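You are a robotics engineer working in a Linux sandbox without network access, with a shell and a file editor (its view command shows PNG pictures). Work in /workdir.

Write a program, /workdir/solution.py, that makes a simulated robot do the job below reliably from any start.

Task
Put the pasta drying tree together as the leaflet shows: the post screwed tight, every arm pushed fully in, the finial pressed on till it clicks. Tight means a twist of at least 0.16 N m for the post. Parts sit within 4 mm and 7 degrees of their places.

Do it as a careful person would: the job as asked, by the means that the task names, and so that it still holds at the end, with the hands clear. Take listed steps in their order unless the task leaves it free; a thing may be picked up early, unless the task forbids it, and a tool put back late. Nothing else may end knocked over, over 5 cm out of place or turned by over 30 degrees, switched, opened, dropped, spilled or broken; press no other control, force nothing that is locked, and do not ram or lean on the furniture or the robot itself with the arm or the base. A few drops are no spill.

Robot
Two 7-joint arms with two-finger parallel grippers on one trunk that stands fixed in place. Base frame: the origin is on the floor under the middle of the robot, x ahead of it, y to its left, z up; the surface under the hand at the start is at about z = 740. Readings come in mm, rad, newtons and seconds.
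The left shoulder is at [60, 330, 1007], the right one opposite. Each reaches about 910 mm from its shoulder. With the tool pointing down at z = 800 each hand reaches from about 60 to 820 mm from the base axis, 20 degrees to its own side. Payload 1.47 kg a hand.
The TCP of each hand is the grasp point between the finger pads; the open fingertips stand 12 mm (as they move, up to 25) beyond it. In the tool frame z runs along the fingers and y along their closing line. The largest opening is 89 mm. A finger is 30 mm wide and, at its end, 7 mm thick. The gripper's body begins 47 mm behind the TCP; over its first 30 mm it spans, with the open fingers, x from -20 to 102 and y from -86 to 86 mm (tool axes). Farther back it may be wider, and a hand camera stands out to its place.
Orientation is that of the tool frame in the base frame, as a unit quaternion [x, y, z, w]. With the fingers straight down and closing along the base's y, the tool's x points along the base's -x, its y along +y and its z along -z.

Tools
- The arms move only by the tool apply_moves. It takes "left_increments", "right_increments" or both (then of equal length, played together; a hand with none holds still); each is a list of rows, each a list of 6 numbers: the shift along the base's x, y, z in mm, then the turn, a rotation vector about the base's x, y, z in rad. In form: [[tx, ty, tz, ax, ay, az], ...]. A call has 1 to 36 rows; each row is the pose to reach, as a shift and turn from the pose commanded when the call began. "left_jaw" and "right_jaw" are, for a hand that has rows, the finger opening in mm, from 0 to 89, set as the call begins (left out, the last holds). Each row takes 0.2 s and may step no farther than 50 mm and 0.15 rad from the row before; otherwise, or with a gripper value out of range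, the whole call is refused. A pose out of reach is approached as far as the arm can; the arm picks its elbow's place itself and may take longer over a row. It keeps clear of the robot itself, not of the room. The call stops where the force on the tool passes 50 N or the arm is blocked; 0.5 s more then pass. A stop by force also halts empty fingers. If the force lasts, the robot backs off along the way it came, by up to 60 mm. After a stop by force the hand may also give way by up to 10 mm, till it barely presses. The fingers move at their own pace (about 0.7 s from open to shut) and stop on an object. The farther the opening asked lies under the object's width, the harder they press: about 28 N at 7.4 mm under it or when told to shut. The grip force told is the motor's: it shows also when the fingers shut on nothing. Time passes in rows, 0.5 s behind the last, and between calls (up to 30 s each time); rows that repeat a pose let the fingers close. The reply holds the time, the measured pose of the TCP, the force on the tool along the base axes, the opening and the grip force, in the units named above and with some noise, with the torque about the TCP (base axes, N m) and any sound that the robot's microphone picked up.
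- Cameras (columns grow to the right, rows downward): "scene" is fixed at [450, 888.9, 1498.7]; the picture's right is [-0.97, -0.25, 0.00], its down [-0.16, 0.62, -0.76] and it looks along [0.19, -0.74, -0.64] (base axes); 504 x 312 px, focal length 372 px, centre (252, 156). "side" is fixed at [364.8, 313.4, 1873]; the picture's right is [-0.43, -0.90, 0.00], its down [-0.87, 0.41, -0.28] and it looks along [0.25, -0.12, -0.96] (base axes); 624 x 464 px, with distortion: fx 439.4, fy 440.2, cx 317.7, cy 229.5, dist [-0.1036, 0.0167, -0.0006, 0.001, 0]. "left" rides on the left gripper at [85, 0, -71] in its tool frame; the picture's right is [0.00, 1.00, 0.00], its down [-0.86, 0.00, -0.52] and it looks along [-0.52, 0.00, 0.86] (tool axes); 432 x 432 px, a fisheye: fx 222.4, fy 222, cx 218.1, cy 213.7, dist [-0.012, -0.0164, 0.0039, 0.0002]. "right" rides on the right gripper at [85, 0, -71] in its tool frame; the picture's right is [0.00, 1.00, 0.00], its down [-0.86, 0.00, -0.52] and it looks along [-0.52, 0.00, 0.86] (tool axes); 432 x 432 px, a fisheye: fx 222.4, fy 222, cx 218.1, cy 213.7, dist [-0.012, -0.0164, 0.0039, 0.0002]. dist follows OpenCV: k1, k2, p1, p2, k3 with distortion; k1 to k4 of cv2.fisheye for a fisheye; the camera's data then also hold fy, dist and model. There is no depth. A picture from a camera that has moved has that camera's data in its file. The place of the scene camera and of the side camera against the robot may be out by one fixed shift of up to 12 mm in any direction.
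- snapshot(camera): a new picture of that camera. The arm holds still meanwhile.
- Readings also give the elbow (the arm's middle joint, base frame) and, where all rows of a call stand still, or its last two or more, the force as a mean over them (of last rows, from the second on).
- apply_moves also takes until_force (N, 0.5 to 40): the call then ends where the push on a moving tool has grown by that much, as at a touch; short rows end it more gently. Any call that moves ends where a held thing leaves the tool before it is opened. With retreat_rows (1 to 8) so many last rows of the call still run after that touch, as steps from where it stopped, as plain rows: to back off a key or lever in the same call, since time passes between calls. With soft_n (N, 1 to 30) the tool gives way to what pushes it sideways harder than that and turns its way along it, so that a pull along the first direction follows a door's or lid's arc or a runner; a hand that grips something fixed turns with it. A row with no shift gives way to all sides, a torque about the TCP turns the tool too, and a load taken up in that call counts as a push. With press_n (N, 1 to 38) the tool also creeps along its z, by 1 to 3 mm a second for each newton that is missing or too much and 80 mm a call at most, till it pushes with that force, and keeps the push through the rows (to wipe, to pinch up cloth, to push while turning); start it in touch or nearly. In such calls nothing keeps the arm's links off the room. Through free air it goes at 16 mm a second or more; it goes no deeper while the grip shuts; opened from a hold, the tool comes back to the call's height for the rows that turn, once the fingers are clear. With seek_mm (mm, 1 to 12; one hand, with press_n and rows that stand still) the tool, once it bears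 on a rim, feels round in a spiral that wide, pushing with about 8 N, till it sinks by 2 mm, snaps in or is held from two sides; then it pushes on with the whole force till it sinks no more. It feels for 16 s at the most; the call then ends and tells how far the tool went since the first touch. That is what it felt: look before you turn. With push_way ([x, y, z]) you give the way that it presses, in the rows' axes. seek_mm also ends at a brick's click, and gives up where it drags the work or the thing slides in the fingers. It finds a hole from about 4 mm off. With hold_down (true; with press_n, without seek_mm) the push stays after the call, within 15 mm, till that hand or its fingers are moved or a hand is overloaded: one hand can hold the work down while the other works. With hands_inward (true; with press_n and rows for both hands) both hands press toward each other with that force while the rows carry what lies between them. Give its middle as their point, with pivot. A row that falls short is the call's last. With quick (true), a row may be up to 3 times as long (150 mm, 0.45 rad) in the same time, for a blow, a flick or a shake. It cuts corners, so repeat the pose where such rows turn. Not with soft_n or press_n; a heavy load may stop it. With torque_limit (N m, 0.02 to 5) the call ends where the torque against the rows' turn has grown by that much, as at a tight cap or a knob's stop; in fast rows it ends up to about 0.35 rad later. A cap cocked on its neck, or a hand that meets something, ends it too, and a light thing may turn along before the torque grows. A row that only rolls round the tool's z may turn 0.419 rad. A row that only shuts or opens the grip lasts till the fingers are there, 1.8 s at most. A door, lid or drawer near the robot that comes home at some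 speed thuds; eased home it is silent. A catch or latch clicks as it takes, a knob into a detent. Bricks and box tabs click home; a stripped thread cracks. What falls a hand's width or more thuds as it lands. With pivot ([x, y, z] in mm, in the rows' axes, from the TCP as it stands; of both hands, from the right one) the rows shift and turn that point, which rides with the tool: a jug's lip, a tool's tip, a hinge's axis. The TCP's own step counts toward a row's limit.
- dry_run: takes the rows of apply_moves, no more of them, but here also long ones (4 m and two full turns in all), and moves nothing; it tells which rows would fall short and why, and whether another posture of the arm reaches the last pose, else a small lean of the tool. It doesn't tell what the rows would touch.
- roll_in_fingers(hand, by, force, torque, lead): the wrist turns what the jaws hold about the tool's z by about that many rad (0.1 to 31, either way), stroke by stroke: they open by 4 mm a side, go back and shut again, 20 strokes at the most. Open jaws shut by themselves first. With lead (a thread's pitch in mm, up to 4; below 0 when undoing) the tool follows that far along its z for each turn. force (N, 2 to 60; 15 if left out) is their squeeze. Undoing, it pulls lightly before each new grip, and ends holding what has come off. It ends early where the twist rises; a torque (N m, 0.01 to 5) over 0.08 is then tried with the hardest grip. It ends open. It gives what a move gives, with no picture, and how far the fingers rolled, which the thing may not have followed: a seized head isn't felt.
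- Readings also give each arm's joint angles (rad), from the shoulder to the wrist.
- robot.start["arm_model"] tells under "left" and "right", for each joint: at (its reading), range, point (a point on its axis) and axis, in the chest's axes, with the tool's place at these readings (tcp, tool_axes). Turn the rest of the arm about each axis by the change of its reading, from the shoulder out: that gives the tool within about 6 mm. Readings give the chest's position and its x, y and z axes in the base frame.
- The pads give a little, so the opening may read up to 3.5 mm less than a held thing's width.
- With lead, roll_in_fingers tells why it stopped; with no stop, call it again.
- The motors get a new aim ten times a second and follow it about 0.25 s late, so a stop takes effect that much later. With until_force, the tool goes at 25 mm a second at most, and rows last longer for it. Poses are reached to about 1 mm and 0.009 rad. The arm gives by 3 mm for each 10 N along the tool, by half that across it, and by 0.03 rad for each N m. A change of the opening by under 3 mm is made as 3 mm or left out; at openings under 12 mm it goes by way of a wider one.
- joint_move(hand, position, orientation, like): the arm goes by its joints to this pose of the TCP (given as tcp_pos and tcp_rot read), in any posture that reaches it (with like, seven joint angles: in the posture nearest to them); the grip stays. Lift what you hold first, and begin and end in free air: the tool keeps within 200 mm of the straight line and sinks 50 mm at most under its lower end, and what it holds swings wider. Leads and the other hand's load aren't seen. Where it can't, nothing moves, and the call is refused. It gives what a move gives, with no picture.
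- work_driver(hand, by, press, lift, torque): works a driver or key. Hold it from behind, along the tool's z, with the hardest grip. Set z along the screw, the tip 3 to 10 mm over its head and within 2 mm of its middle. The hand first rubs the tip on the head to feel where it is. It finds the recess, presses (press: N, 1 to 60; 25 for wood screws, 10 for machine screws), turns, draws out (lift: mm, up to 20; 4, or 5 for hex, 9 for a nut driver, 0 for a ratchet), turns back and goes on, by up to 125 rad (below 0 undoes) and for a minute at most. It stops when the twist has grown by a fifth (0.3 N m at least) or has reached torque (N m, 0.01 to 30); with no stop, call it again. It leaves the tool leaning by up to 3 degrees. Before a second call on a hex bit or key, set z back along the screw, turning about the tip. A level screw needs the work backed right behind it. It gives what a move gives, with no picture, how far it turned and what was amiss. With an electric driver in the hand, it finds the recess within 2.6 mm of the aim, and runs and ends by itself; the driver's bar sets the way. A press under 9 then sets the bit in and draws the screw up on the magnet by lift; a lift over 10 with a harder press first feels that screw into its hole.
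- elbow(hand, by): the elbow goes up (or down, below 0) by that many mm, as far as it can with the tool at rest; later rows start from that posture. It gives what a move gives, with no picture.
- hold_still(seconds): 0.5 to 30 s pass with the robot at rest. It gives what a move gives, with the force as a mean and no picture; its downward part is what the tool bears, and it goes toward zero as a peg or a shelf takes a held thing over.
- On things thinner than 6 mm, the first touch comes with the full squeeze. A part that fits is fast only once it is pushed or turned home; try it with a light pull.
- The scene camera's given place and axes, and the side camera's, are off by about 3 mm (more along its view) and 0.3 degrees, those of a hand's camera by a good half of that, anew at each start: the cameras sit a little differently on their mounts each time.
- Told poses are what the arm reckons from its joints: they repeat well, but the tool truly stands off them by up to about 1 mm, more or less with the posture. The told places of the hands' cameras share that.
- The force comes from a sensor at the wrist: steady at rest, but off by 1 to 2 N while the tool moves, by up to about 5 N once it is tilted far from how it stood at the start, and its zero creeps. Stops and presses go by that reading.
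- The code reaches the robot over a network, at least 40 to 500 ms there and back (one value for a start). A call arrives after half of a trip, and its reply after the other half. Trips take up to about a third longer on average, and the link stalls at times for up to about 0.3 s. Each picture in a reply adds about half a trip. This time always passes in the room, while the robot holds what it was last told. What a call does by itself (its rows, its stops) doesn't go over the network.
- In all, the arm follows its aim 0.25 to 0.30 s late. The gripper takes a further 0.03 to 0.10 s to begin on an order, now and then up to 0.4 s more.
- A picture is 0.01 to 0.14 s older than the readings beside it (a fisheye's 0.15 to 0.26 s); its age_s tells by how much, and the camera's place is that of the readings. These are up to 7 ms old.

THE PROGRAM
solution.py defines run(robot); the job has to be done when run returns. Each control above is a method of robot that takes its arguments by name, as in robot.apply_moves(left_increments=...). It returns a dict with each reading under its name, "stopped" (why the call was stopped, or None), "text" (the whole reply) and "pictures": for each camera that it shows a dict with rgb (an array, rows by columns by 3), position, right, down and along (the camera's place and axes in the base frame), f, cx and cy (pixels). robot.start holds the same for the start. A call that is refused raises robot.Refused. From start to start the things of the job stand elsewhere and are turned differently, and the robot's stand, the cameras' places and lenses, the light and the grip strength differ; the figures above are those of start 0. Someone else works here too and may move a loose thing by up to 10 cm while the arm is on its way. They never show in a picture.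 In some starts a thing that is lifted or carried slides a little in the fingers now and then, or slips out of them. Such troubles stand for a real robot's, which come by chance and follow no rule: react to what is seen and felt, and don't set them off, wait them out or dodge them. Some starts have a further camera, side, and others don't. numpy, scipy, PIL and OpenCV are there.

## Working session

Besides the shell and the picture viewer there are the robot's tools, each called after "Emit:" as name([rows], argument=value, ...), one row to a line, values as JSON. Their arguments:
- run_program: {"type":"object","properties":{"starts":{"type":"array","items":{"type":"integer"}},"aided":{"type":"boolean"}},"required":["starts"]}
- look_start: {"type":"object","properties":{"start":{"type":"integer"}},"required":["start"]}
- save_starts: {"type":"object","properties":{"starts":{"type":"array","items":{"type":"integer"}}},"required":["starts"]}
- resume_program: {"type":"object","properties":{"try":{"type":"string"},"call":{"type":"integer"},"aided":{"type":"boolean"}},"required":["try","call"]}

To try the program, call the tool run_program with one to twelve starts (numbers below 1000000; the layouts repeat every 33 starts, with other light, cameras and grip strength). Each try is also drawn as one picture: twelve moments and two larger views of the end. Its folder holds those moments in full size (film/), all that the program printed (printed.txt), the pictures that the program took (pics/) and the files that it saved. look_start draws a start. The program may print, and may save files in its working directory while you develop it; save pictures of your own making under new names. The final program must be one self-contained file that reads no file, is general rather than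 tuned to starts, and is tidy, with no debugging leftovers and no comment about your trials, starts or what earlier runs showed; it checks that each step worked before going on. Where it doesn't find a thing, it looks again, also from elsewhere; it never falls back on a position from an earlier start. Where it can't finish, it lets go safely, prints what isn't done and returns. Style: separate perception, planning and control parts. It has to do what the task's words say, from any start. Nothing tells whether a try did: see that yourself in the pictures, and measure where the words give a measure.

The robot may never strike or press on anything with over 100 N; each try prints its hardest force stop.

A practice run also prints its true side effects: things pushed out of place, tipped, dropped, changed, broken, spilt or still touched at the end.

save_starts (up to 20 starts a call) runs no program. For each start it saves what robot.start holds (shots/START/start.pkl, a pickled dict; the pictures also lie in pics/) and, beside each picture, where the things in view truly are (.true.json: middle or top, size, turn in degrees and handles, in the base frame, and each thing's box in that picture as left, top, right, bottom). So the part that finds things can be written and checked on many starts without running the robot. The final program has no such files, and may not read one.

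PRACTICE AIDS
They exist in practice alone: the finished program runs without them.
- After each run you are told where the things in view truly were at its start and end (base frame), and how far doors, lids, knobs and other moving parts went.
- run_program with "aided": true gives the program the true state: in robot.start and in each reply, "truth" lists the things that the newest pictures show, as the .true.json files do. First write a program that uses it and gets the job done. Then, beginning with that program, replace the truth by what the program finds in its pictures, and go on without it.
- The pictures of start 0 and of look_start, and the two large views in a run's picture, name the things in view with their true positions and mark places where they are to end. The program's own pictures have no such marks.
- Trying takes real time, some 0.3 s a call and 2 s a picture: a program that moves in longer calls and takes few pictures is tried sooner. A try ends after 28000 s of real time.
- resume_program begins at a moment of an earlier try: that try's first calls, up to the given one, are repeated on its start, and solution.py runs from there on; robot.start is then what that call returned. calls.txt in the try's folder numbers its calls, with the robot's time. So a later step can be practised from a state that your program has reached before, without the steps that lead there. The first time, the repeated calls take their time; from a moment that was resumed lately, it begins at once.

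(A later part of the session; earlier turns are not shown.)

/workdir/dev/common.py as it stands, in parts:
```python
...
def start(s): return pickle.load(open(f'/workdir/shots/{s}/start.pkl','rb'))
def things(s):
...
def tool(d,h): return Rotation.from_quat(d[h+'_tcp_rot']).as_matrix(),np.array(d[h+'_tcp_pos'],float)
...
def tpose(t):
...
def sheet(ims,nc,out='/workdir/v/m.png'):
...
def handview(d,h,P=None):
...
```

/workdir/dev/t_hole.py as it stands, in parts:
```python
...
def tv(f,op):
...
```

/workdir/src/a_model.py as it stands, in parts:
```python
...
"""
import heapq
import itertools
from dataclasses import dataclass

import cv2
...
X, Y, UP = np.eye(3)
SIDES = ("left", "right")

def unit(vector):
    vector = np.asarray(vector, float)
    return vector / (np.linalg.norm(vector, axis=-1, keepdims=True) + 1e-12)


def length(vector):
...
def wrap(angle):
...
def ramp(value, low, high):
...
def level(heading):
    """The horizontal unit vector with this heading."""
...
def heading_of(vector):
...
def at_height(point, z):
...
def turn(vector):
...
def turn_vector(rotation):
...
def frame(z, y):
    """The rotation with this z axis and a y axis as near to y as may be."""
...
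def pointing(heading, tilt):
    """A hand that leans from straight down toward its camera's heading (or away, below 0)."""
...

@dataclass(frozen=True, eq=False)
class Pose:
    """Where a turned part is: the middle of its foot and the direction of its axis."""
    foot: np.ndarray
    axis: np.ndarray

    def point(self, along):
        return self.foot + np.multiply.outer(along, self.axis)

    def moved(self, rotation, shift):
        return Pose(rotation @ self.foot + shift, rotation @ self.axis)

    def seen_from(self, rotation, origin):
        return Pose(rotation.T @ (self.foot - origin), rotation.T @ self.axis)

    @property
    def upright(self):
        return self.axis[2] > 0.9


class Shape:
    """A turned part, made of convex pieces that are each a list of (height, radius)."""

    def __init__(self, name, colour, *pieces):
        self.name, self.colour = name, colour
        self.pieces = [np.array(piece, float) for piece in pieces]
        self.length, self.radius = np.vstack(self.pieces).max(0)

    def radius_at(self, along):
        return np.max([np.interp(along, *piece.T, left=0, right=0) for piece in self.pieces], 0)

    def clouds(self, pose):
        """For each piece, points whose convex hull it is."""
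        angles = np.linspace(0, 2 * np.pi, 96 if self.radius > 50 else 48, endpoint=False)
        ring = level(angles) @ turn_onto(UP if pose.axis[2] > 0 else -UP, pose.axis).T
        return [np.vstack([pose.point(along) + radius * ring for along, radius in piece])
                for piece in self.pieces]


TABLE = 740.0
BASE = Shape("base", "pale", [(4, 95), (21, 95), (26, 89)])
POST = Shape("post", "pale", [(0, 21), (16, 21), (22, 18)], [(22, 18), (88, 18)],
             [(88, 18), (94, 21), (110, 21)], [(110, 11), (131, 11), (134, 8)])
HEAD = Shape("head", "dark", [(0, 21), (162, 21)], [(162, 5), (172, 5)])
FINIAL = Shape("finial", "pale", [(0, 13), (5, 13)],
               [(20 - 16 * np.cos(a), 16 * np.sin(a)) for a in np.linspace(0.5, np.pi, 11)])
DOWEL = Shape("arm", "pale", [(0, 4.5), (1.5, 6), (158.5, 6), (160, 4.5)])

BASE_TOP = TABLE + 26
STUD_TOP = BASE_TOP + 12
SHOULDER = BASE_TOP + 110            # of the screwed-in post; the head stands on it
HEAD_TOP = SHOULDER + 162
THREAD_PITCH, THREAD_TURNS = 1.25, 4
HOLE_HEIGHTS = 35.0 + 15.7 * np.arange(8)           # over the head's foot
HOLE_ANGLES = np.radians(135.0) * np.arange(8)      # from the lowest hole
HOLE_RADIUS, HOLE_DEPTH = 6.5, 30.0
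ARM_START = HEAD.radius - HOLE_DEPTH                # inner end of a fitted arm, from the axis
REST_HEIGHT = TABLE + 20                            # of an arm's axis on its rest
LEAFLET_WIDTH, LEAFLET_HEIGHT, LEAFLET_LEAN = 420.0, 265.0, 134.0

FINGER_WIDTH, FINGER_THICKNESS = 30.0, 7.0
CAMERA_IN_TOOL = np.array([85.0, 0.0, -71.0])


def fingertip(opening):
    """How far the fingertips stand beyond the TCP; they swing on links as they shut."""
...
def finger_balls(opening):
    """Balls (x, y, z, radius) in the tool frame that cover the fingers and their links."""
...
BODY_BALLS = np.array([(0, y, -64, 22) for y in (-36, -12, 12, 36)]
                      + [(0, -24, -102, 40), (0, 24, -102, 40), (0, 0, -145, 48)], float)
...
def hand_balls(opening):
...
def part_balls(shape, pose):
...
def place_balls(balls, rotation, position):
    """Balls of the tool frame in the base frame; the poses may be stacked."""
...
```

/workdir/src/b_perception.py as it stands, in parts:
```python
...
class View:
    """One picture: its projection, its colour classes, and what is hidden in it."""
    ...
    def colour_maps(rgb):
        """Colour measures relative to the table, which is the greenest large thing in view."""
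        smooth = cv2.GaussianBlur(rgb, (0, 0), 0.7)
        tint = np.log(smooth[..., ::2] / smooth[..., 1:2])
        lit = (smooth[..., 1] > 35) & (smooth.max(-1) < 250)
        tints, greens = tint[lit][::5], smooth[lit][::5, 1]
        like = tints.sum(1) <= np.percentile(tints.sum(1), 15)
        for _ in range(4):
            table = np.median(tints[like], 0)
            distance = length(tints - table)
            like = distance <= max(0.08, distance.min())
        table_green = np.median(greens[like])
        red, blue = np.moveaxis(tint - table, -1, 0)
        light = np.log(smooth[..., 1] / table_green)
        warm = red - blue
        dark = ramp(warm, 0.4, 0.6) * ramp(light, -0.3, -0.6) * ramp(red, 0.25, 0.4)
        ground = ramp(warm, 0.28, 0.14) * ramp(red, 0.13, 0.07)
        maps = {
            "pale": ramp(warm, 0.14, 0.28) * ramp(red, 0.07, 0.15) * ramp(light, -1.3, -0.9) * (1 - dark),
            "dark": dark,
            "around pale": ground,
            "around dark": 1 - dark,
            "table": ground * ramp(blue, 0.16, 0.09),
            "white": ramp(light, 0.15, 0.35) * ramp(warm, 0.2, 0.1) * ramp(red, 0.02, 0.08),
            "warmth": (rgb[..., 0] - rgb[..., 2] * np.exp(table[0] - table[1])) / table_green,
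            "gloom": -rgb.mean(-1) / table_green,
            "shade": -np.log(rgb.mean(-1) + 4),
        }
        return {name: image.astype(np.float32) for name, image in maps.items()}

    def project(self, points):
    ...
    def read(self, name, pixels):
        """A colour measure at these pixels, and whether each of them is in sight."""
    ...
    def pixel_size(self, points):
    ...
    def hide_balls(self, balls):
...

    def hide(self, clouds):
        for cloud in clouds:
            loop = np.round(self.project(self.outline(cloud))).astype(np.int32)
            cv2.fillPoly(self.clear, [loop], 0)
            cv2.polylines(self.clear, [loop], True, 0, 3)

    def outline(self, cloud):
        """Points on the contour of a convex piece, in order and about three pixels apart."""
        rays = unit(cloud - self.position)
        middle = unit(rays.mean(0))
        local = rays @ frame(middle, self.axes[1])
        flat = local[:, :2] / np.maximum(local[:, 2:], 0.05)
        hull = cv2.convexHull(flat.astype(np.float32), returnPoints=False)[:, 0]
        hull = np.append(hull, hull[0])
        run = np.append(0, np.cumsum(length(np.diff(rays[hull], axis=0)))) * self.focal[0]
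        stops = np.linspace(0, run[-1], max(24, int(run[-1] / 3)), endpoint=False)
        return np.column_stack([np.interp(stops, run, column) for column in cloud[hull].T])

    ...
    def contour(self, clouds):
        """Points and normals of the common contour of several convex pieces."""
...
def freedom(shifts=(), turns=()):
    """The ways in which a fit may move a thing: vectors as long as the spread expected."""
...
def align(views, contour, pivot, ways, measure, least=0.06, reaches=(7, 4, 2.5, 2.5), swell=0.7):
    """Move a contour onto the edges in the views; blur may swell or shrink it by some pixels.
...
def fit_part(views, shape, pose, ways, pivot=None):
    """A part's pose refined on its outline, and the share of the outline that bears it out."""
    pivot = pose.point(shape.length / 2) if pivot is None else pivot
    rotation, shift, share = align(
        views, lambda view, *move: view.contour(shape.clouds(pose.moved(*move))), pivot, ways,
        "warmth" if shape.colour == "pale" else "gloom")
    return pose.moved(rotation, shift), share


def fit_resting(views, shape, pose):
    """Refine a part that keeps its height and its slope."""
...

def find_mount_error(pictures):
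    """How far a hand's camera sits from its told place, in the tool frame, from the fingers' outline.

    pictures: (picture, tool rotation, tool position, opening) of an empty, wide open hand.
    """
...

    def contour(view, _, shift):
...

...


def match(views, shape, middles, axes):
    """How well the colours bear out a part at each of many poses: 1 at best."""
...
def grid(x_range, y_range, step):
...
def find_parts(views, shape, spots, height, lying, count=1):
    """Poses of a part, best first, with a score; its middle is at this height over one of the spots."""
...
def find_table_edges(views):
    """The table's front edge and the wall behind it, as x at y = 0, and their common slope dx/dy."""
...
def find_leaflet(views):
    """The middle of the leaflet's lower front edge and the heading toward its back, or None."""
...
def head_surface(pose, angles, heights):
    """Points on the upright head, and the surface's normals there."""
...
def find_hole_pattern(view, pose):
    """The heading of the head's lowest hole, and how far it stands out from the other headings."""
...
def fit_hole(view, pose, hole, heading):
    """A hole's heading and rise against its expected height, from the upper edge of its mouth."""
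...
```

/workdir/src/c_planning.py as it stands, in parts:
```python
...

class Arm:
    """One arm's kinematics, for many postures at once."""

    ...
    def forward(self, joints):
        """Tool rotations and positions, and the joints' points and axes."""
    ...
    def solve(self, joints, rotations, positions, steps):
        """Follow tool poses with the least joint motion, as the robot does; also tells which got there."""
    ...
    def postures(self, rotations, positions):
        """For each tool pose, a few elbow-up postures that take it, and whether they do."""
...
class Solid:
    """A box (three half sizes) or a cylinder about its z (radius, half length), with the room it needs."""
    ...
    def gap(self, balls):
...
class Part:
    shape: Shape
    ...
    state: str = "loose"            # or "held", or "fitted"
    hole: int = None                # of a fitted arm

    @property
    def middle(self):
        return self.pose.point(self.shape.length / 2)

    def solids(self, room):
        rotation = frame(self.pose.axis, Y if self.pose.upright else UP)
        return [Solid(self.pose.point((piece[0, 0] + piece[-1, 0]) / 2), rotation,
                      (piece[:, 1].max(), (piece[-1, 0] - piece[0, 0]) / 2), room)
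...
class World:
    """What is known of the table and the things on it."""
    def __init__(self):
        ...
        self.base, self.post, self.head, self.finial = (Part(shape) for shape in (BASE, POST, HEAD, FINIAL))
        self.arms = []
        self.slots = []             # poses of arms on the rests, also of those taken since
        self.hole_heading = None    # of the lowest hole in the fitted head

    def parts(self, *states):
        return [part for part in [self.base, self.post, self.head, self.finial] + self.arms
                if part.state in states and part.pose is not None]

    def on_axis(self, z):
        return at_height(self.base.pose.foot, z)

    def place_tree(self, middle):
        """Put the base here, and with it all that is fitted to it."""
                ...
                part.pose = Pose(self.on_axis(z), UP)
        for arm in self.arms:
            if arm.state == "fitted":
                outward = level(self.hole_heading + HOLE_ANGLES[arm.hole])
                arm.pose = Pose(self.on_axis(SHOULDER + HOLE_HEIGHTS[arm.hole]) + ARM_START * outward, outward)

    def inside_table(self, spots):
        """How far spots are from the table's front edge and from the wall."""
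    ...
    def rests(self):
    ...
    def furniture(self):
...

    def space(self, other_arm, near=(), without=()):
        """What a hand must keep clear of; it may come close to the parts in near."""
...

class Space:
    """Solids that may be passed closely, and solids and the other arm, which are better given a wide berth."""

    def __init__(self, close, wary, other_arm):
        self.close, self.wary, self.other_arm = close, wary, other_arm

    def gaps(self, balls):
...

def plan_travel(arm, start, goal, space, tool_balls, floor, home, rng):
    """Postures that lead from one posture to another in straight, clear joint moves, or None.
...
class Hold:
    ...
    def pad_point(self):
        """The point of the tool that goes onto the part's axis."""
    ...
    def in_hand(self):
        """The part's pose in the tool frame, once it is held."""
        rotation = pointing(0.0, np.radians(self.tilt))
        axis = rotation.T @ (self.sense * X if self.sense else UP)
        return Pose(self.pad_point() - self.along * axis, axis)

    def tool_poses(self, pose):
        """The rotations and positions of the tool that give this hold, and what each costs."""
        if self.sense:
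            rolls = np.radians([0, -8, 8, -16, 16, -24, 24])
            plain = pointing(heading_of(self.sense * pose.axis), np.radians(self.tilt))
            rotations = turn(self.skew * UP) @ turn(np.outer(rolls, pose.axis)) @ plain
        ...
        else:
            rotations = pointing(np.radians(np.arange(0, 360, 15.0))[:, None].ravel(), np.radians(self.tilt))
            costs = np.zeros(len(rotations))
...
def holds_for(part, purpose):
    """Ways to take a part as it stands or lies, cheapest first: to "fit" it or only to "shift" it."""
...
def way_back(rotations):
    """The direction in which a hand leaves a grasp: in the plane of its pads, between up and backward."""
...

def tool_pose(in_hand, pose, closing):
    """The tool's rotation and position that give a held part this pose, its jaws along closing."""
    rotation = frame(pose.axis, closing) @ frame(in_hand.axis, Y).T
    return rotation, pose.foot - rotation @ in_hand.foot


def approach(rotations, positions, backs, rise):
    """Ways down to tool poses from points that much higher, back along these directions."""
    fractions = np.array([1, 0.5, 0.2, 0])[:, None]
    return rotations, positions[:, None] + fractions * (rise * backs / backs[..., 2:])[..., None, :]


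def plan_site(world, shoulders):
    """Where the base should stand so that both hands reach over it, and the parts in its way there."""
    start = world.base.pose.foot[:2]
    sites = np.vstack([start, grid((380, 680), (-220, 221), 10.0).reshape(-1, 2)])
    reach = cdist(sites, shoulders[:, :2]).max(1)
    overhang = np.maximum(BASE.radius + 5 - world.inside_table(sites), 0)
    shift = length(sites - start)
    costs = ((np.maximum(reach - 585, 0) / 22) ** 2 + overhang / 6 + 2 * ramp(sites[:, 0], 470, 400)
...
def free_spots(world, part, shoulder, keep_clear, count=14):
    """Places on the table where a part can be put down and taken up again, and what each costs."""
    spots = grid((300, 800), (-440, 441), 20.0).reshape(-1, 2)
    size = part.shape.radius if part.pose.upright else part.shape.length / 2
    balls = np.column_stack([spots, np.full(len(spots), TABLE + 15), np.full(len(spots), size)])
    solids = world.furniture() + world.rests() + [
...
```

View /workdir/v/m.png

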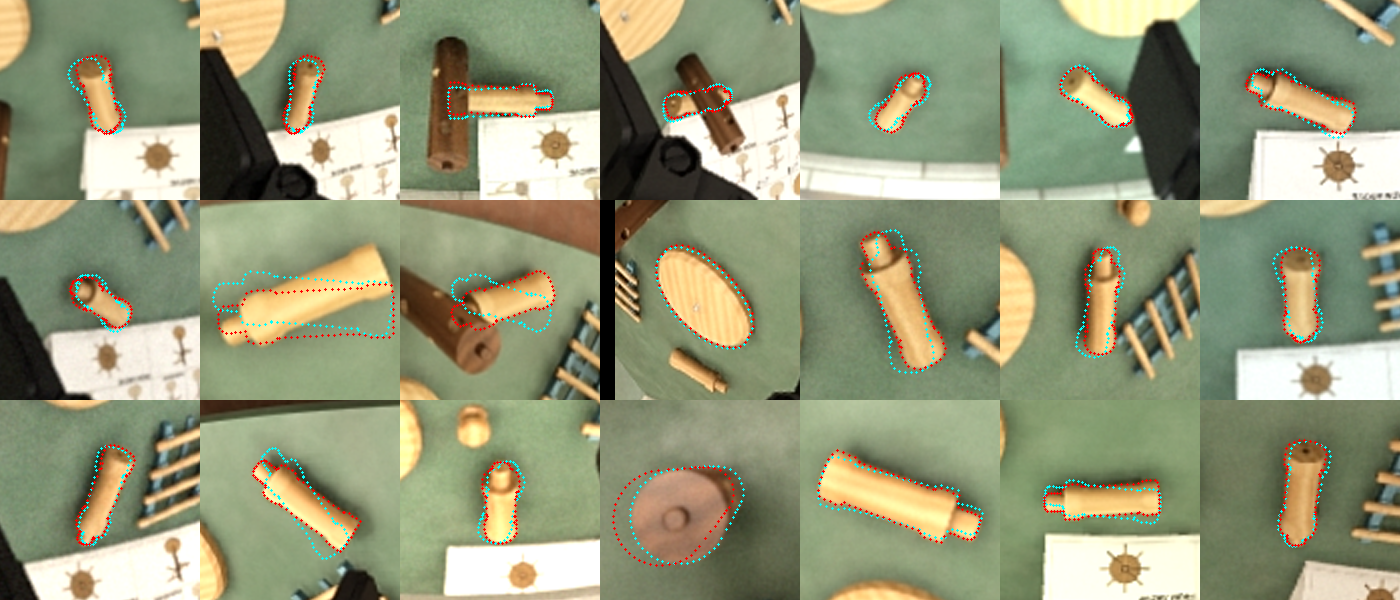

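```bash
cd /workdir; python3 - <<'E'
f='src/b_perception.py'; s=open(f).read()
s=s.replace('''            "warmth": (rgb[..., 0] - rgb[..., 2] * np.exp(table[0] - table[1])) / table_green,
''','''            "pale edge": (rgb[..., 0] - rgb[..., 2] * np.exp(table[0] - table[1])) / table_green,
            "dark edge": (rgb[..., 0] * np.exp(-table[0]) - 1.8 * rgb[..., 1]) / table_green,
''')
s=s.replace('''        "warmth" if shape.colour == "pale" else "gloom")''','''        shape.colour + " edge")''')
open(f,'w').write(s)
E
cd dev; cat > t_hole2.py <<'E'
from common import *
exec(open('t_hole.py').read().split('ims=[]')[0])
ims=[]
for f,op,k,h in [('014_start9/pics/136_left',12,0,90),('014_start9/pics/139_left',12,0,90),('013_start9/pics/120_left',88,5,133),('013_start9/pics/124_left',88,5,132),('013_start9/pics/126_left',88,5,132),('016_start9/pics/136_left',88,5,134)]:
    P,v,R,p=tv('/workdir/runs/'+f,op)
    q,sh=fit_part([v],HEAD,Pose(np.array([476.6,79,876.]),UP),freedom([3*X,3*Y])); print(f,q.foot,sh,v.position)
    a=np.radians(h)+HOLE_ANGLES[k]; ar=np.linspace(0,6.28,16); M,_=head_surface(q,a+np.arcsin(6.5*np.cos(ar)/21),HOLE_HEIGHTS[k]+6.5*np.sin(ar))
    sc=5; im=cv2.resize(np.clip(P['rgb']*1.8,0,255).astype(np.uint8),None,fx=sc,fy=sc,interpolation=cv2.INTER_CUBIC)
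    for u in v.project(M): cv2.circle(im,tuple(((u+.5)*sc-.5).round().astype(int).tolist()),1,(0,255,255),-1)
    c=(v.project(M).mean(0)*sc).astype(int); im=np.pad(im,((100,100),(100,100),(0,0))); ims.append(im[c[1]:c[1]+200,c[0]:c[0]+200])
sheet(ims,6)
E
python3 t_hole2.py; python3 - <<'E'
from common import *
E=[]
for s in range(33):
    d=start(s)
    for h in SIDES:
        v=handview(d,h)
        for t in things(s):
            if t['name']!='drilled head': continue
            q=tpose(t)
            if not v.read('pale',v.project(q.point(np.array([0,172]))))[1].all(): continue
            f,share=fit_resting([v],HEAD,Pose(q.foot+[1,-1,0],q.axis)); E.append((length(f.foot-q.foot),share))
E=np.array(E); print(np.sort(E[:,0]).round(1)); print(np.sort(E[:,1]).round(2))
E
```

```text
[ 2.29 -1.61 -1.83] 0.9137931034482759
014_start9/pics/136_left [476.87  78.18 876.  ] 0.9764705882352941 [ 478.81  248.47 1035.42]
014_start9/pics/139_left [477.03  78.09 876.  ] 0.9196428571428571 [ 478.31  206.88 1035.42]
013_start9/pics/120_left [476.78  76.64 876.  ] 0.9735449735449735 [ 483.36  186.12 1051.58]
013_start9/pics/124_left [476.59  77.3  876.  ] 0.9818181818181818 [ 484.17  202.92 1009.28]
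013_start9/pics/126_left [476.66  76.8  876.  ] 1.0 [483.96 205.03 991.18]
016_start9/pics/136_left [477.36  77.44 876.  ] 0.9937106918238994 [ 478.61  254.7  1022.23]
[0.1 0.2 0.2 0.3 0.4 0.4 0.5 0.6 0.8 0.8 0.9 0.9 1.  1.  1.2 1.2 1.3 1.3 1.4 1.4 1.5 1.6 1.6 1.7 1.7 1.8 1.8 2.1 2.1 2.2 2.2 2.3 2.3 2.4 2.6 2.8 3.  3.  4.  4.  4.4 4.8 4.8]
[0.78 0.86 0.89 0.9  0.9  0.93 0.94 0.95 0.95 0.96 0.96 0.96 0.97 0.97 0.97 0.98 0.98 0.98 0.98 1.   1.   1.   1.   1.   1.   1.   1.   1.   1.   1.   1.   1.   1.   1.   1.   1.   1.   1.   1.
 1.   1.   1.   1.  ]
```

View /workdir/v/m.png

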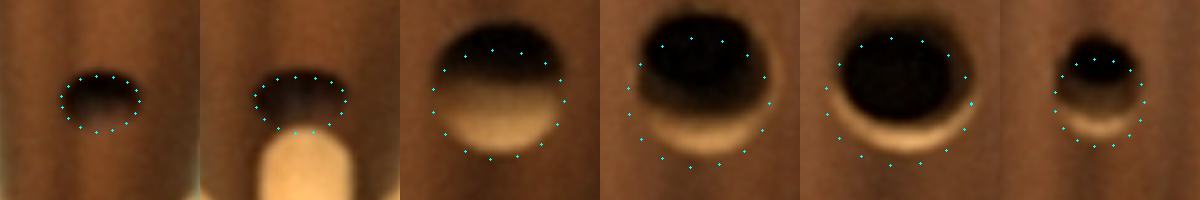

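```bash
cd /workdir; cat exp/e6.py exp/e7.py exp/e8.py | cut -c1-220; grep -n "ft_torque" runs/011_start9/printed.txt | tail -5 | cut -c1-420
```

```text
def run(robot):
    b=mkbot(robot)
    h='right'; B=np.array([477,79,766.])
    u=np.array([np.cos(np.radians(100)),np.sin(np.radians(100)),0])
    short(b.go('left',B+u*85+[0,0,10],until_force=3),'left')
    still(b,'left',n=4,press_n=15,push_way=[0,0,-1],hold_down=True); b.snap('scene'); b.snap('left')
    b.go(h,jaw=25,hold=4)
    spin(b,h,-1.0,step=0.04,hold=2,torque_limit=0.25); tr(b,'post','base')
    short(b.call('hold_still',seconds=1))
    b.go(h,jaw=70,hold=3); b.go(h,b.cmd[h][0]+[0,0,110])
    b.go('left',b.cmd['left'][0]+[0,0,100]+u*60); b.go('left',[400,330,1000])
    H=np.array([624,48,900.]); R=tilted_up(np.radians(40),np.radians(0))
    jgo(b,h,H+[0,0,70],R); b.go(h,H+[0,0,-2],hold=2); b.go(h,jaw=20,hold=5); b.snap(h)
    b.go(h,H+[0,0,185],hold=1)
    b.go(h,B+[0,0,134+158+15],hold=2); b.snap(h); tr(b,'head','post')
    short(b.go(h,B+[0,0,134+158-30],until_force=4),h); tr(b,'head','post')
def run(robot):
    b=mkbot(robot)
    B=np.array([477,79,766.]); print(b.pose('right'))
    for hd in (-50,-80):
      RL=tilted_up(np.radians(hd),np.radians(45)); u=-np.array([np.cos(np.radians(hd)),np.sin(np.radians(hd)),0])
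      for r,z in((200,150),(150,100),(85,150),(85,20)):
        r=dry(b,'left',([400,330,1050],tilted(np.radians(100),0)),([400,330,1050],tilted(np.radians(hd+180),0)),(B+u*r+[0,0,z],RL))
    print(r)
    RL=tilted_up(np.radians(-80),np.radians(45))
    for r,z in((200,150),(150,100),(85,100),(85,40)):
        try: jgo(b,'left',B+u*r+[0,0,z],RL)
        except robot.Refused as e: print(e)
    b.snap('scene')
def run(robot):
    b=mkbot(robot)
    h='right'; B=np.array([477,79,766.])
    still(b,h,n=6,press_n=20); tr(b,'head','post')
    p=b.cmd[h][0]; b.go(h,[476.5,79,1033.5],hold=2)
    spin(b,h,1.0,step=0.1,hold=2); tr(b,'head','post','base')
    b.go(h,[476.5,79,1040],hold=3); tr(b,'head','post','base')
    short(b.go(h,[476.5,79,1030],until_force=4),h)
    b.go(h,jaw=70,hold=3); b.go(h,[476.5,79,1100]); b.go(h,[480,-200,1100])
    b.go('left',jaw=89)
    tr(b,'head')
2:clock: 159.2 | left_tcp_pos: [462.7, 163.0, 794.4] | left_contact_force: [0.7, 0.3, 0.0] | left_ft_torque: [-0.03, 0.06, -0.1] | left_gripper_width: 19.6 | left_finger_force: 0.1 | stopped in row 1 (left hand): the force on the tool changed by as much as was asked; the commanded pose now lies on the row's line, as far along as the tool got
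3:clock: 160.6 | left_tcp_pos: [463.1, 162.9, 794.1] | left_contact_force: [-3.7, 2.0, 14.4] | left_mean force: [-4.01, 1.98, 14.28] | left_still pressing with: 15 | left_ft_torque: [-0.12, 0.23, -0.15] | left_gripper_width: 20.5 | left_finger_force: 1.9
6:clock: 163.9 | right_tcp_pos: [476.7, 79.0, 876.8] | right_contact_force: [1.0, 0.7, -0.3] | right_ft_torque: [-0.03, -0.02, -0.3] | right_gripper_width: 41.6 | right_finger_force: 27.9 | stopped in row 3 (right hand): the torque grew by the amount asked; the commanded pose is now the measured one
10:clock: 165.6 | left_tcp_pos: [463.1, 162.9, 794.1] | left_contact_force: [-3.8, 2.1, 14.7] | left_mean force: [-3.63, 2.05, 14.5] | left_still pressing with: 15 | left_ft_torque: [-0.11, 0.22, -0.16] | left_gripper_width: 20.5 | left_finger_force: 2.0 | right_tcp_pos: [476.7, 79.0, 876.8] | right_contact_force: [1.1, 0.6, -0.2] | right_mean force: [1.05, 0.61, -0.29] | right_ft_torque: [0.01, -0.01, -0.3] | right_
24:clock: 185.9 | right_tcp_pos: [476.4, 79.0, 1033.4] | right_contact_force: [0.3, -0.2, -0.5] | right_ft_torque: [0.08, -0.03, -0.01] | right_gripper_width: 42.1 | right_finger_force: 27.8 | stopped in row 2 (right hand): the force on the tool changed by as much as was asked; the commanded pose now lies on the row's line, as far along as the tool got
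```

```bash
cd /workdir; python3 - <<'E'
# ---------------- model
f='src/a_model.py'; s=open(f).read()
s=s.replace("import heapq\nimport itertools\nfrom dataclasses import dataclass\n","import copy\nimport heapq\nimport itertools\nfrom collections import Counter\nfrom dataclasses import dataclass\n")
s=s.replace("HOLE_HEIGHTS = 35.0 + 15.7 * np.arange(8) ","HOLE_HEIGHTS = 35.5 + 16.0 * np.arange(8) ")
s=s.replace('''    @property
    def upright(self):
        return self.axis[2] > 0.9
''','''    def shifted(self, shift):
        return Pose(self.foot + shift, self.axis)

    def reversed(self, span):
        return Pose(self.point(span), -self.axis)

    @property
    def upright(self):
        return self.axis[2] > 0.9

    @property
    def rotation(self):
        return frame(self.axis, Y if self.upright else UP)
''')
s=s.replace('''BASE_TOP = TABLE + 26
STUD_TOP = BASE_TOP + 12
SHOULDER = BASE_TOP + 110            # of the screwed-in post; the head stands on it
HEAD_TOP = SHOULDER + 162
THREAD_PITCH, THREAD_TURNS = 1.25, 4
''','''BASE_TOP = TABLE + 26
SHOULDER = BASE_TOP + 110            # of the screwed-in post; the head stands on it
HEAD_TOP = SHOULDER + 162
THREAD_TURNS, THREAD_LENGTH = 4, 5.0
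STUD_LENGTH, TENON_LENGTH, PEG_LENGTH = 12.0, 24.0, 10.0
''')
s=s.replace('''FINGER_WIDTH, FINGER_THICKNESS =''','''# How each part can rest: the height of its middle and whether it lies. The usual way comes first.
RESTING = {
    BASE: [(TABLE + 13, False)],
    HEAD: [(TABLE + 86, False), (TABLE + 21, True)],
    POST: [(TABLE + 21, True), (TABLE + 67, False)],
    DOWEL: [(REST_HEIGHT, True), (TABLE + 6, True), (BASE_TOP + 6, True)],
    FINIAL: [(TABLE + 18, False), (TABLE + 16, True), (BASE_TOP + 18, False), (BASE_TOP + 16, True)],
}

FINGER_WIDTH, FINGER_THICKNESS =''')
# move Solid/Part/World/Space into the model
g='src/c_planning.py'; c=open(g).read()
i,j=c.index('@dataclass(frozen=True, eq=False)\nclass Solid:'),c.index('@dataclass(frozen=True, eq=False)\nclass Path:')
world=c[i:j]; c=c[:i]+c[j:]
world=world.replace('''    hole: int = None                # of a fitted arm
''','''    hole: int = None                # of a fitted arm
    astray: bool = False            # whether it may rest in an unusual way

    def lose(self):
        self.state, self.pose, self.hole, self.astray = "loose", None, None, True
''')
world=world.replace('''        rotation = frame(self.pose.axis, Y if self.pose.upright else UP)
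        return [Solid(self.pose.point((piece[0, 0] + piece[-1, 0]) / 2), rotation,''','''        return [Solid(self.pose.point((piece[0, 0] + piece[-1, 0]) / 2), self.pose.rotation,''')
world=world.replace("        self.arms = []\n","        self.arms = [Part(DOWEL) for _ in HOLE_HEIGHTS]\n")
world=world.replace('''    def parts(self, *states):
        return [part for part in [self.base, self.post, self.head, self.finial] + self.arms
                if part.state in states and part.pose is not None]

    def on_axis(self, z):
        return at_height(self.base.pose.foot, z)
''','''    @property
    def kit(self):
        return [self.base, self.head, self.post, *self.arms, self.finial]

    def parts(self, *states):
        return [part for part in self.kit if part.state in states and part.pose is not None]

    def tree(self):
        return [self.base] + self.parts("fitted")

    def fitted_arms(self):
        return [arm for arm in self.arms if arm.state == "fitted"]

    def on_axis(self, z):
        return at_height(self.base.pose.foot, z)

    def arm_pose(self, hole, heading):
        """The pose of an arm that is fully in this hole while the hole has this heading."""
        return Pose(self.on_axis(SHOULDER + HOLE_HEIGHTS[hole]) + ARM_START * level(heading), level(heading))
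''')
world=world.replace('''        for arm in self.arms:
            if arm.state == "fitted":
                outward = level(self.hole_heading + HOLE_ANGLES[arm.hole])
                arm.pose = Pose(self.on_axis(SHOULDER + HOLE_HEIGHTS[arm.hole]) + ARM_START * outward, outward)
''','''        self.turn_head(self.hole_heading)

    def turn_head(self, hole_heading):
        self.hole_heading = hole_heading
        for arm in self.fitted_arms():
            arm.pose = self.arm_pose(arm.hole, hole_heading + HOLE_ANGLES[arm.hole])
''')
k=world.index('class Space:'); space=world[k:]; world=world[:k]
k=world.index('    def space(self'); mk=world[k:]; world=world[:k].rstrip()+'\n\n\n'
s=s.rstrip()+'\n\n\n'+world
open(f,'w').write(s)

# ---------------- planning
space=space.replace('''    """Solids that may be passed closely, and solids and the other arm, which are better given a wide berth."""

    def __init__(self, close, wary, other_arm):
        self.close, self.wary, self.other_arm = close, wary, other_arm
''','''    """What an arm must keep clear of. It may come close to the parts in near, and touch those in without."""

    def __init__(self, world, other_arm, near=(), without=()):
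        self.other_arm = other_arm
        self.close = [Solid((TABLE - 500) * UP, np.eye(3), (3000, 3000, 500), 1)] + world.rests()
        self.wary = world.furniture()
        for part in world.parts("loose", "fitted"):
            if part in without:
                continue
            if part in near or (part.shape is DOWEL and part.state == "loose"):
                self.close += part.solids(1 if part in near else 2.5)
            else:
                self.wary += part.solids(5)
''')
i=c.index('@dataclass(frozen=True, eq=False)\nclass Path:'); c=c[:i]+space+c[i:]
old=c[c.index('@dataclass(frozen=True, eq=False)\nclass Path:'):c.index('def plan_travel(')]
c=c.replace(old,'''@dataclass(frozen=True, eq=False)
class Path:
    """Tool positions to go through at one rotation, and the postures at the first and the last of them."""
    cost: float
    index: int
    rotation: np.ndarray
    positions: np.ndarray
    first: np.ndarray
    last: np.ndarray


def choose_path(hand, space, tool_balls, rotations, tracks, costs):
    """The best of many tracks, each with its rotation and cost, that is in reach and clear; or None."""
    arm = hand.arm
    wrists = tracks - 247 * rotations[:, None, :, 2]
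    index = np.flatnonzero((length(wrists - arm.shoulder).max(1) < 715) & np.isfinite(costs))
    if len(index):
        gaps, berths = space.gaps(place_balls(tool_balls, rotations[index, None], tracks[index]))
        clear = gaps.min(1) > 0
        index, costs = index[clear], (costs[index] + ramp(berths.min(1), 30, 0))[clear]
    if not len(index):
        return None
    first, reached = arm.postures(rotations[index], tracks[index, 0])
    index, costs = (np.repeat(values, 3)[reached.ravel()] for values in (index, costs))
    first = joints = first[reached]
    strain = np.zeros(len(first))
    for step in range(tracks.shape[1]):
        if len(index):
            joints, reached = arm.solve(joints, rotations[index], tracks[index, step], 10)
            gaps, berths = space.gaps(arm.balls(joints, tool_balls[:0]))
            strain = np.maximum(strain, arm.strain(joints) + ramp(berths, 40, 0))
            keep = reached & (gaps > 0) & np.isfinite(strain)
            index, costs, first, joints, strain = (a[keep] for a in (index, costs, first, joints, strain))
    if not len(index):
        return None
    costs = costs + strain + 0.06 * np.abs(first - hand.joints).sum(1)
    best = costs.argmin()
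    return Path(costs[best], index[best], rotations[index[best]], tracks[index[best]], first[best], joints[best])


''')
c=c.replace('''        axis = rotation.T @ (self.sense * X if self.sense else UP)
        return Pose(self.pad_point() - self.along * axis, axis)
''','''        axis = rotation.T @ (self.sense * X if self.sense else UP)
        return Pose(self.pad_point() - self.along * axis, axis)

    def centred(self, pose):
        """A part's pose in the tool frame after the jaws have shut on it."""
        axis = unit(pose.axis * (1, 0, 1))
        return Pose(pose.point(self.along) * (1, 0, 1) - self.along * axis, axis)
''')
c=c.replace('''            rotations = pointing(np.radians(np.arange(0, 360, 15.0))[:, None].ravel(), np.radians(self.tilt))''','''            rotations = pointing(ALL_ROUND, np.radians(self.tilt))''')
c=c.replace('''class Arm:
    """One arm's''','''ALL_ROUND = np.radians(np.arange(0, 360, 15.0))
STAGE, HOVER, GOAL = 0, 2, 5        # places on a way down


class Arm:
    """One arm's''')
old=c[c.index('def tool_pose('):c.index('def plan_site(')]
c=c.replace(old,'''def tool_pose(in_hand, pose, closing):
    """The tool's rotation and position that give a held part this pose, its jaws along closing."""
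    rotation = frame(pose.axis, closing) @ frame(in_hand.axis, Y).T
    return rotation, pose.foot - rotation @ in_hand.foot


def tip_first(shape, in_hand):
    """An arm is the same at both ends; call the end that stands out before the fingers its foot."""
    return in_hand.reversed(shape.length) if shape is DOWEL and in_hand.axis[0] > 0 else in_hand


def way_down(positions, backs, stage, hover):
    """Tracks down to tool positions along these directions, from a stage by way of a hover height."""
    stage = max(stage, hover)
    rises = np.array([stage, (stage + hover) / 2, hover, 0.6 * hover, 0.25 * hover, 0])
    return positions[:, None] + rises[:, None] * (backs / backs[..., 2:])[..., None, :]


''')
c=c.rstrip()+'''


@dataclass(frozen=True, eq=False)
class Grasp:
    cost: float
    hand: object
    part: Part
    hold: Hold
    path: Path


@dataclass(frozen=True, eq=False)
class Station:
    """How the hands share the fitting of arms: one holds the head, the other comes from this heading."""
    cost: float
    holder: object
    holder_path: Path
    heading: float


class Planner:
    """Chooses hands, holds and ways. A hand that need not stay where it is counts as parked."""

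    def __init__(self, world):
        self.world = world
        self.tries = Counter()
        self.rng = np.random.default_rng(0)

    def space(self, hand, near=(), without=()):
        other = hand.other
        return Space(self.world, other.balls(None if other.stays else other.lookout), near, without)

    def floor(self):
        """The height over which a hand passes anything loose, wherever that has been put."""
        return TABLE + (185 if self.world.head.state == "loose" else 75)

    def travel(self, hand, joints):
        return plan_travel(hand.arm, hand.joints, joints, Space(self.world, hand.other.balls()),
                           hand.tool_balls(), self.floor(), hand.lookout, self.rng)

    def way_to_view(self, hand, spot):
        """To where the hand's camera is at this spot and looks down."""
        rotations = pointing(ALL_ROUND, CAMERA_TILT)
        return choose_path(hand, self.space(hand), hand.tool_balls(), rotations,
                           (spot - rotations @ CAMERA_IN_TOOL)[:, None], np.zeros(len(rotations)))

    def way_to_take(self, hand, part, hold, drag=None, only=None):
        rotations, positions, costs = hold.tool_poses(part.pose)
        if only is not None:
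            costs = np.where(np.arange(len(costs)) == only, costs, np.inf)
        stage = 80 if part.shape is HEAD else self.floor() - part.pose.point(hold.along)[2] + hold.drop
        tracks = way_down(positions, way_back(rotations), stage, 58 if part.shape is HEAD else 50)
        if drag is not None:
            tracks = np.hstack([tracks, positions[:, None] + np.outer((0.33, 0.67, 1), drag), tracks[:, :1] + drag])
        return choose_path(hand, self.space(hand, [part]), hand_balls(hold.opening), rotations, tracks, costs)

    def way_to_set(self, hand, shape, in_hand, pose, depth=0.0):
        """Down with a held part to this pose, over a pin that long, and away from it with open jaws."""
        rotations, positions = tool_pose(in_hand, pose, level(ALL_ROUND) @ pose.rotation.T)
        usable = rotations[:, 2, 2] < -0.05
        top = pose.point(shape.length)[2] + (0 if pose.upright else shape.radius)
        backs = np.where(usable[:, None], way_back(rotations), UP)
        tracks = np.hstack([way_down(positions, UP, self.floor() - pose.foot[2], depth + 28),
                            way_down(positions, backs, 0, top - positions[0, 2] + 45)[:, HOVER + 1:1:-1]])
        return choose_path(hand, self.space(hand, self.world.tree()), hand_balls(2 * shape.radius + 18),
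                           rotations, tracks, np.where(usable, 2 * np.abs(rotations[:, 2, 1]), np.inf))

    def way_from_above(self, hand, height, headings):
        """Straight down over the tree, the camera toward one of these headings."""
        tracks = way_down(np.tile(self.world.on_axis(height), (len(headings), 1)), UP, self.floor() + 23 - height, 42)
        return choose_path(hand, self.space(hand, self.world.tree()), hand_balls(62), pointing(headings, 0.0),
                           tracks, np.zeros(len(headings)))

    def way_to_brace(self, hand):
        """Down with shut fingers to just over the base's rim, where that is over the table."""
        tilts = np.radians([45, 55, 65])
        rotations = np.concatenate([pointing(ALL_ROUND + np.pi, tilt) for tilt in tilts])
        spots = np.tile(self.world.on_axis(BASE_TOP + 4) + 80 * level(ALL_ROUND), (len(tilts), 1))
        positions = spots - rotations @ (-FINGER_WIDTH / 2, 0, fingertip(0))
        costs = np.where(self.world.inside_table(spots) > 10, 0.0, np.inf)
        return choose_path(hand, self.space(hand, [self.world.base]), hand_balls(0), rotations,
                           way_down(positions, way_back(rotations), 70, 30), costs)

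    def way_to_hole(self, hand, in_hand, hole, heading, holder_balls):
        """In with an arm from outside the circle of the others, and up and back without it."""
        outward = level(heading)
        rotation, position = tool_pose(in_hand, self.world.arm_pose(hole, heading), level(heading + np.pi / 2))
        leave = 35 * way_back(rotation)
        track = position + np.vstack([np.outer((205, 130, 65, 30, 0), outward), leave, leave + 100 * outward])
        space = Space(self.world, holder_balls, self.world.tree(), self.world.fitted_arms())
        return choose_path(hand, space, hand_balls(30), rotation[None], track[None], np.zeros(1))

    def station(self, hand, in_hand, holes):
        """The best way for this hand to fit arms to these holes while the other holds the head, or None."""
        holder, stations = hand.other, []
        toward = heading_of(hand.arm.shoulder - self.world.on_axis(0))
        for heading in toward + np.radians(np.arange(-75, 76, 15)):
            held = self.way_from_above(holder, HOLDER_HEIGHT, np.array([heading + np.pi]))
            if held:
                balls = holder.arm.balls(held.last[None], hand_balls(62))[0]
                paths = [self.way_to_hole(hand, in_hand, hole, heading, balls) for hole in (holes[0], holes[-1])]
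                if all(paths):
                    stations.append(Station(held.cost + max(path.cost for path in paths), holder, held, heading))
        return min(stations, key=lambda station: station.cost, default=None)

    def grasp(self, part, purpose, hands, onward=None, drag=None):
        """The cheapest grasp of a part from which onward(hand, in_hand) finds a way too, or None."""
        best = None
        for hold, hand in itertools.product(holds_for(part, purpose), hands):
            if best and best.cost < hold.cost + 1:
                break
            path = self.way_to_take(hand, part, hold, drag)
            further = path and (onward(hand, tip_first(part.shape, hold.in_hand())) if onward else path)
            if further:
                cost = path.cost + (further.cost if onward else 0) + 0.7 * self.tries[hand, part, hold]
                if best is None or cost < best.cost:
                    best = Grasp(cost, hand, part, hold, path)
        return best

    def resting_places(self, part, hands, keep_clear):
        """Poses in which a part can be put down and from which it can be taken for fitting, best first."""
        world, shape = self.world, part.shape
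        if shape is DOWEL:
            taken = [arm.middle for arm in world.parts("loose") if arm.shape is DOWEL]
            poses = [(0, slot) for slot in world.slots
                     if all(length(slot.point(DOWEL.length / 2) - middle) > 20 for middle in taken)]
        else:
            poses, (height, lying) = [], RESTING[shape][0]
            for hand in hands:
                for spot, cost in zip(*free_spots(world, part, hand.arm.shoulder, keep_clear)):
                    homeward = heading_of(hand.arm.shoulder[:2] - spot)
                    for swing in (0, -0.7, 0.7, -1.3, 1.3) if lying else (0,):
                        axis = level(homeward + swing) if lying else UP
                        poses.append((cost + 0.3 * abs(swing), Pose(at_height(spot, height) - shape.length / 2 * axis, axis)))
        for _, pose in sorted(poses, key=lambda item: item[0]):
            trial = Part(shape, pose)
            if any(self.way_to_take(hand, trial, hold) for hold in holds_for(trial, "fit") for hand in hands):
                yield pose

    def way_to_rest(self, hand, shape, in_hand, places):
        """The first of these places to which a held part can be brought, and the way there; or None."""
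        for place in places:
            for pose in (place, place.reversed(shape.length)) if shape is DOWEL else (place,):
                if path := self.way_to_set(hand, shape, in_hand, pose):
                    return pose, path
        return None


'''
c=c.replace('''    size = part.shape.radius if part.pose.upright else part.shape.length / 2
''','''    size = part.shape.length / 2 if RESTING[part.shape][0][1] else part.shape.radius
''')
c=c.replace('''STAGE, HOVER, GOAL = 0, 2, 5        # places on a way down
''','''STAGE, HOVER, GOAL = 0, 2, 5        # places on a way down
HOLDER_HEIGHT = HEAD_TOP + 4        # of the TCP of a hand that holds the head by its top
''')
open(g,'w').write(c)
s=open(f).read().replace("CAMERA_IN_TOOL = np.array([85.0, 0.0, -71.0])\n","CAMERA_IN_TOOL = np.array([85.0, 0.0, -71.0])\nCAMERA_TILT = np.radians(31)         # of a hand whose camera looks straight down\n"); open(f,'w').write(s)

# ---------------- perception
f='src/b_perception.py'; s=open(f).read()
old=s[s.index('    def hide(self, clouds):'):s.index('    def outline(')]
s=s.replace(old,'''    def without(self, clouds):
        """The same view with these convex pieces hidden too."""
        view = copy.copy(self)
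        view.clear = self.clear.copy()
        for cloud in clouds:
            if ((cloud - self.position) @ self.axes[2]).max() > 0:
                loop = np.round(self.project(self.outline(cloud))).astype(np.int32)
                cv2.fillPoly(view.clear, [loop], 0)
                cv2.polylines(view.clear, [loop], True, 0, 3)
        return view

''')
s=s.replace('''    rotation, shift, share = align(
        views, lambda view, *move: view.contour(shape.clouds(pose.moved(*move))), pivot, ways,
        shape.colour + " edge")
''','''    reach = np.clip(7 / min(view.pixel_size(pivot) for view in views), 7, 14)
    rotation, shift, share = align(views, lambda view, *move: view.contour(shape.clouds(pose.moved(*move))),
                                   pivot, ways, shape.colour + " edge", reaches=(reach, 0.6 * reach, 3.5, 2.5, 2.5))
''')
s=s.rstrip()+'''


def find_arm_pattern(views, world):
    """The heading of the head's lowest hole from the arms fitted so far, and how well each arm shows."""
    headings = np.radians(np.arange(0, 360, 1.5))
    scores = []
    for arm in world.fitted_arms():
        outward = level(headings + HOLE_ANGLES[arm.hole])
        middles = world.on_axis(arm.pose.foot[2]) + (ARM_START + DOWEL.length / 2) * outward
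        scores.append(match(views, DOWEL, middles, outward))
    best = np.argmax(np.mean(scores, 0) - 0.04 * np.abs(wrap(headings - world.hole_heading)))
    return headings[best], np.array(scores)[:, best]


class Eyes:
    """Takes pictures, and keeps what is known of the world true to them."""

    def __init__(self, robot, hands, world):
        self.robot, self.hands, self.world = robot, hands, world

    def hand_view(self, hand, picture=None):
        view = View(picture or hand.picture(), hand.rotation @ hand.mount_error)
        own = np.vstack([finger_balls(hand.opening), BODY_BALLS])
        view.hide_balls(np.vstack([place_balls(own, hand.rotation, hand.position), hand.other.balls()]))
        return view

    def fixed_view(self, camera):
        view = View(self.robot.snapshot(camera=camera)["pictures"][camera])
        view.hide_balls(np.vstack([hand.balls() for hand in self.hands]))
        return view

    def apart(self, views, part):
        """The views with the known parts hidden that would be taken for this one or stand before it."""
        for hand in self.hands:
            if hand.part:
                hand.part.pose = hand.held_pose
        others = [other for other in self.world.parts("loose", "fitted", "held") if other is not part]

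        def in_the_way(view, other):
            return (part.pose is None or other.shape.colour == part.shape.colour
                    or length(other.middle - view.position) < length(part.middle - view.position))

        return [view.without([cloud for other in others if in_the_way(view, other)
                              for cloud in other.shape.clouds(other.pose)]) for view in views]

    def learn_room(self):
        """From the lookouts: how the hands' cameras sit, and where the table and the leaflet are."""
        start, views = self.robot.start, []
        for hand in self.hands:
            picture = hand.picture()
            shots = [(picture, hand.rotation, hand.position, hand.opening)]
            if hand.side in start["pictures"]:
                shots.append((start["pictures"][hand.side],
                              Rotation.from_quat(start[hand.side + "_tcp_rot"]).as_matrix(),
                              np.array(start[hand.side + "_tcp_pos"]), start[hand.side + "_gripper_width"]))
            error, share = find_mount_error(shots)
            if share > 0.5:
                hand.mount_error = error
            views.append(self.hand_view(hand, picture))
        self.world.front, self.world.wall, self.world.slope = find_table_edges(views)
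        self.world.leaflet = find_leaflet(views)
        return views

    def score(self, views, part):
        return match(self.apart(views, part), part.shape, part.middle[None], part.pose.axis[None])[0]

    def confirm(self, views):
        """Forget the places of parts that are no longer there."""
        world = self.world
        for part in world.parts("loose"):
            if self.score(views, part) < 0.45:
                part.pose = None
        if world.base.pose is None:
            for part in world.parts("fitted"):
                part.pose = None

    def search(self, views):
        """Look for the parts whose places are not known; tells whether all are known then."""
        world = self.world
        spots = grid((250, 1200), (-640, 641), 5.0).reshape(-1, 2)
        spots = spots[world.inside_table(spots) > 0]
        if world.leaflet is not None:
            edge, heading = world.leaflet
            local = (spots - edge[:2]) @ turn(heading * UP)[:2, :2]
            spots = spots[(local[:, 0] < 0) | (np.abs(local[:, 1]) > LEAFLET_WIDTH / 2 + 40)]
        for shape, ways in RESTING.items():
            lost = [part for part in world.kit if part.shape is shape and part.pose is None and part.state == "loose"]
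            if lost:
                bare = self.apart(views, lost[0])
                found = [(score - 0.2 * (rank > 0), rank, pose)
                         for rank, way in enumerate(ways if any(part.astray for part in lost) else ways[:1])
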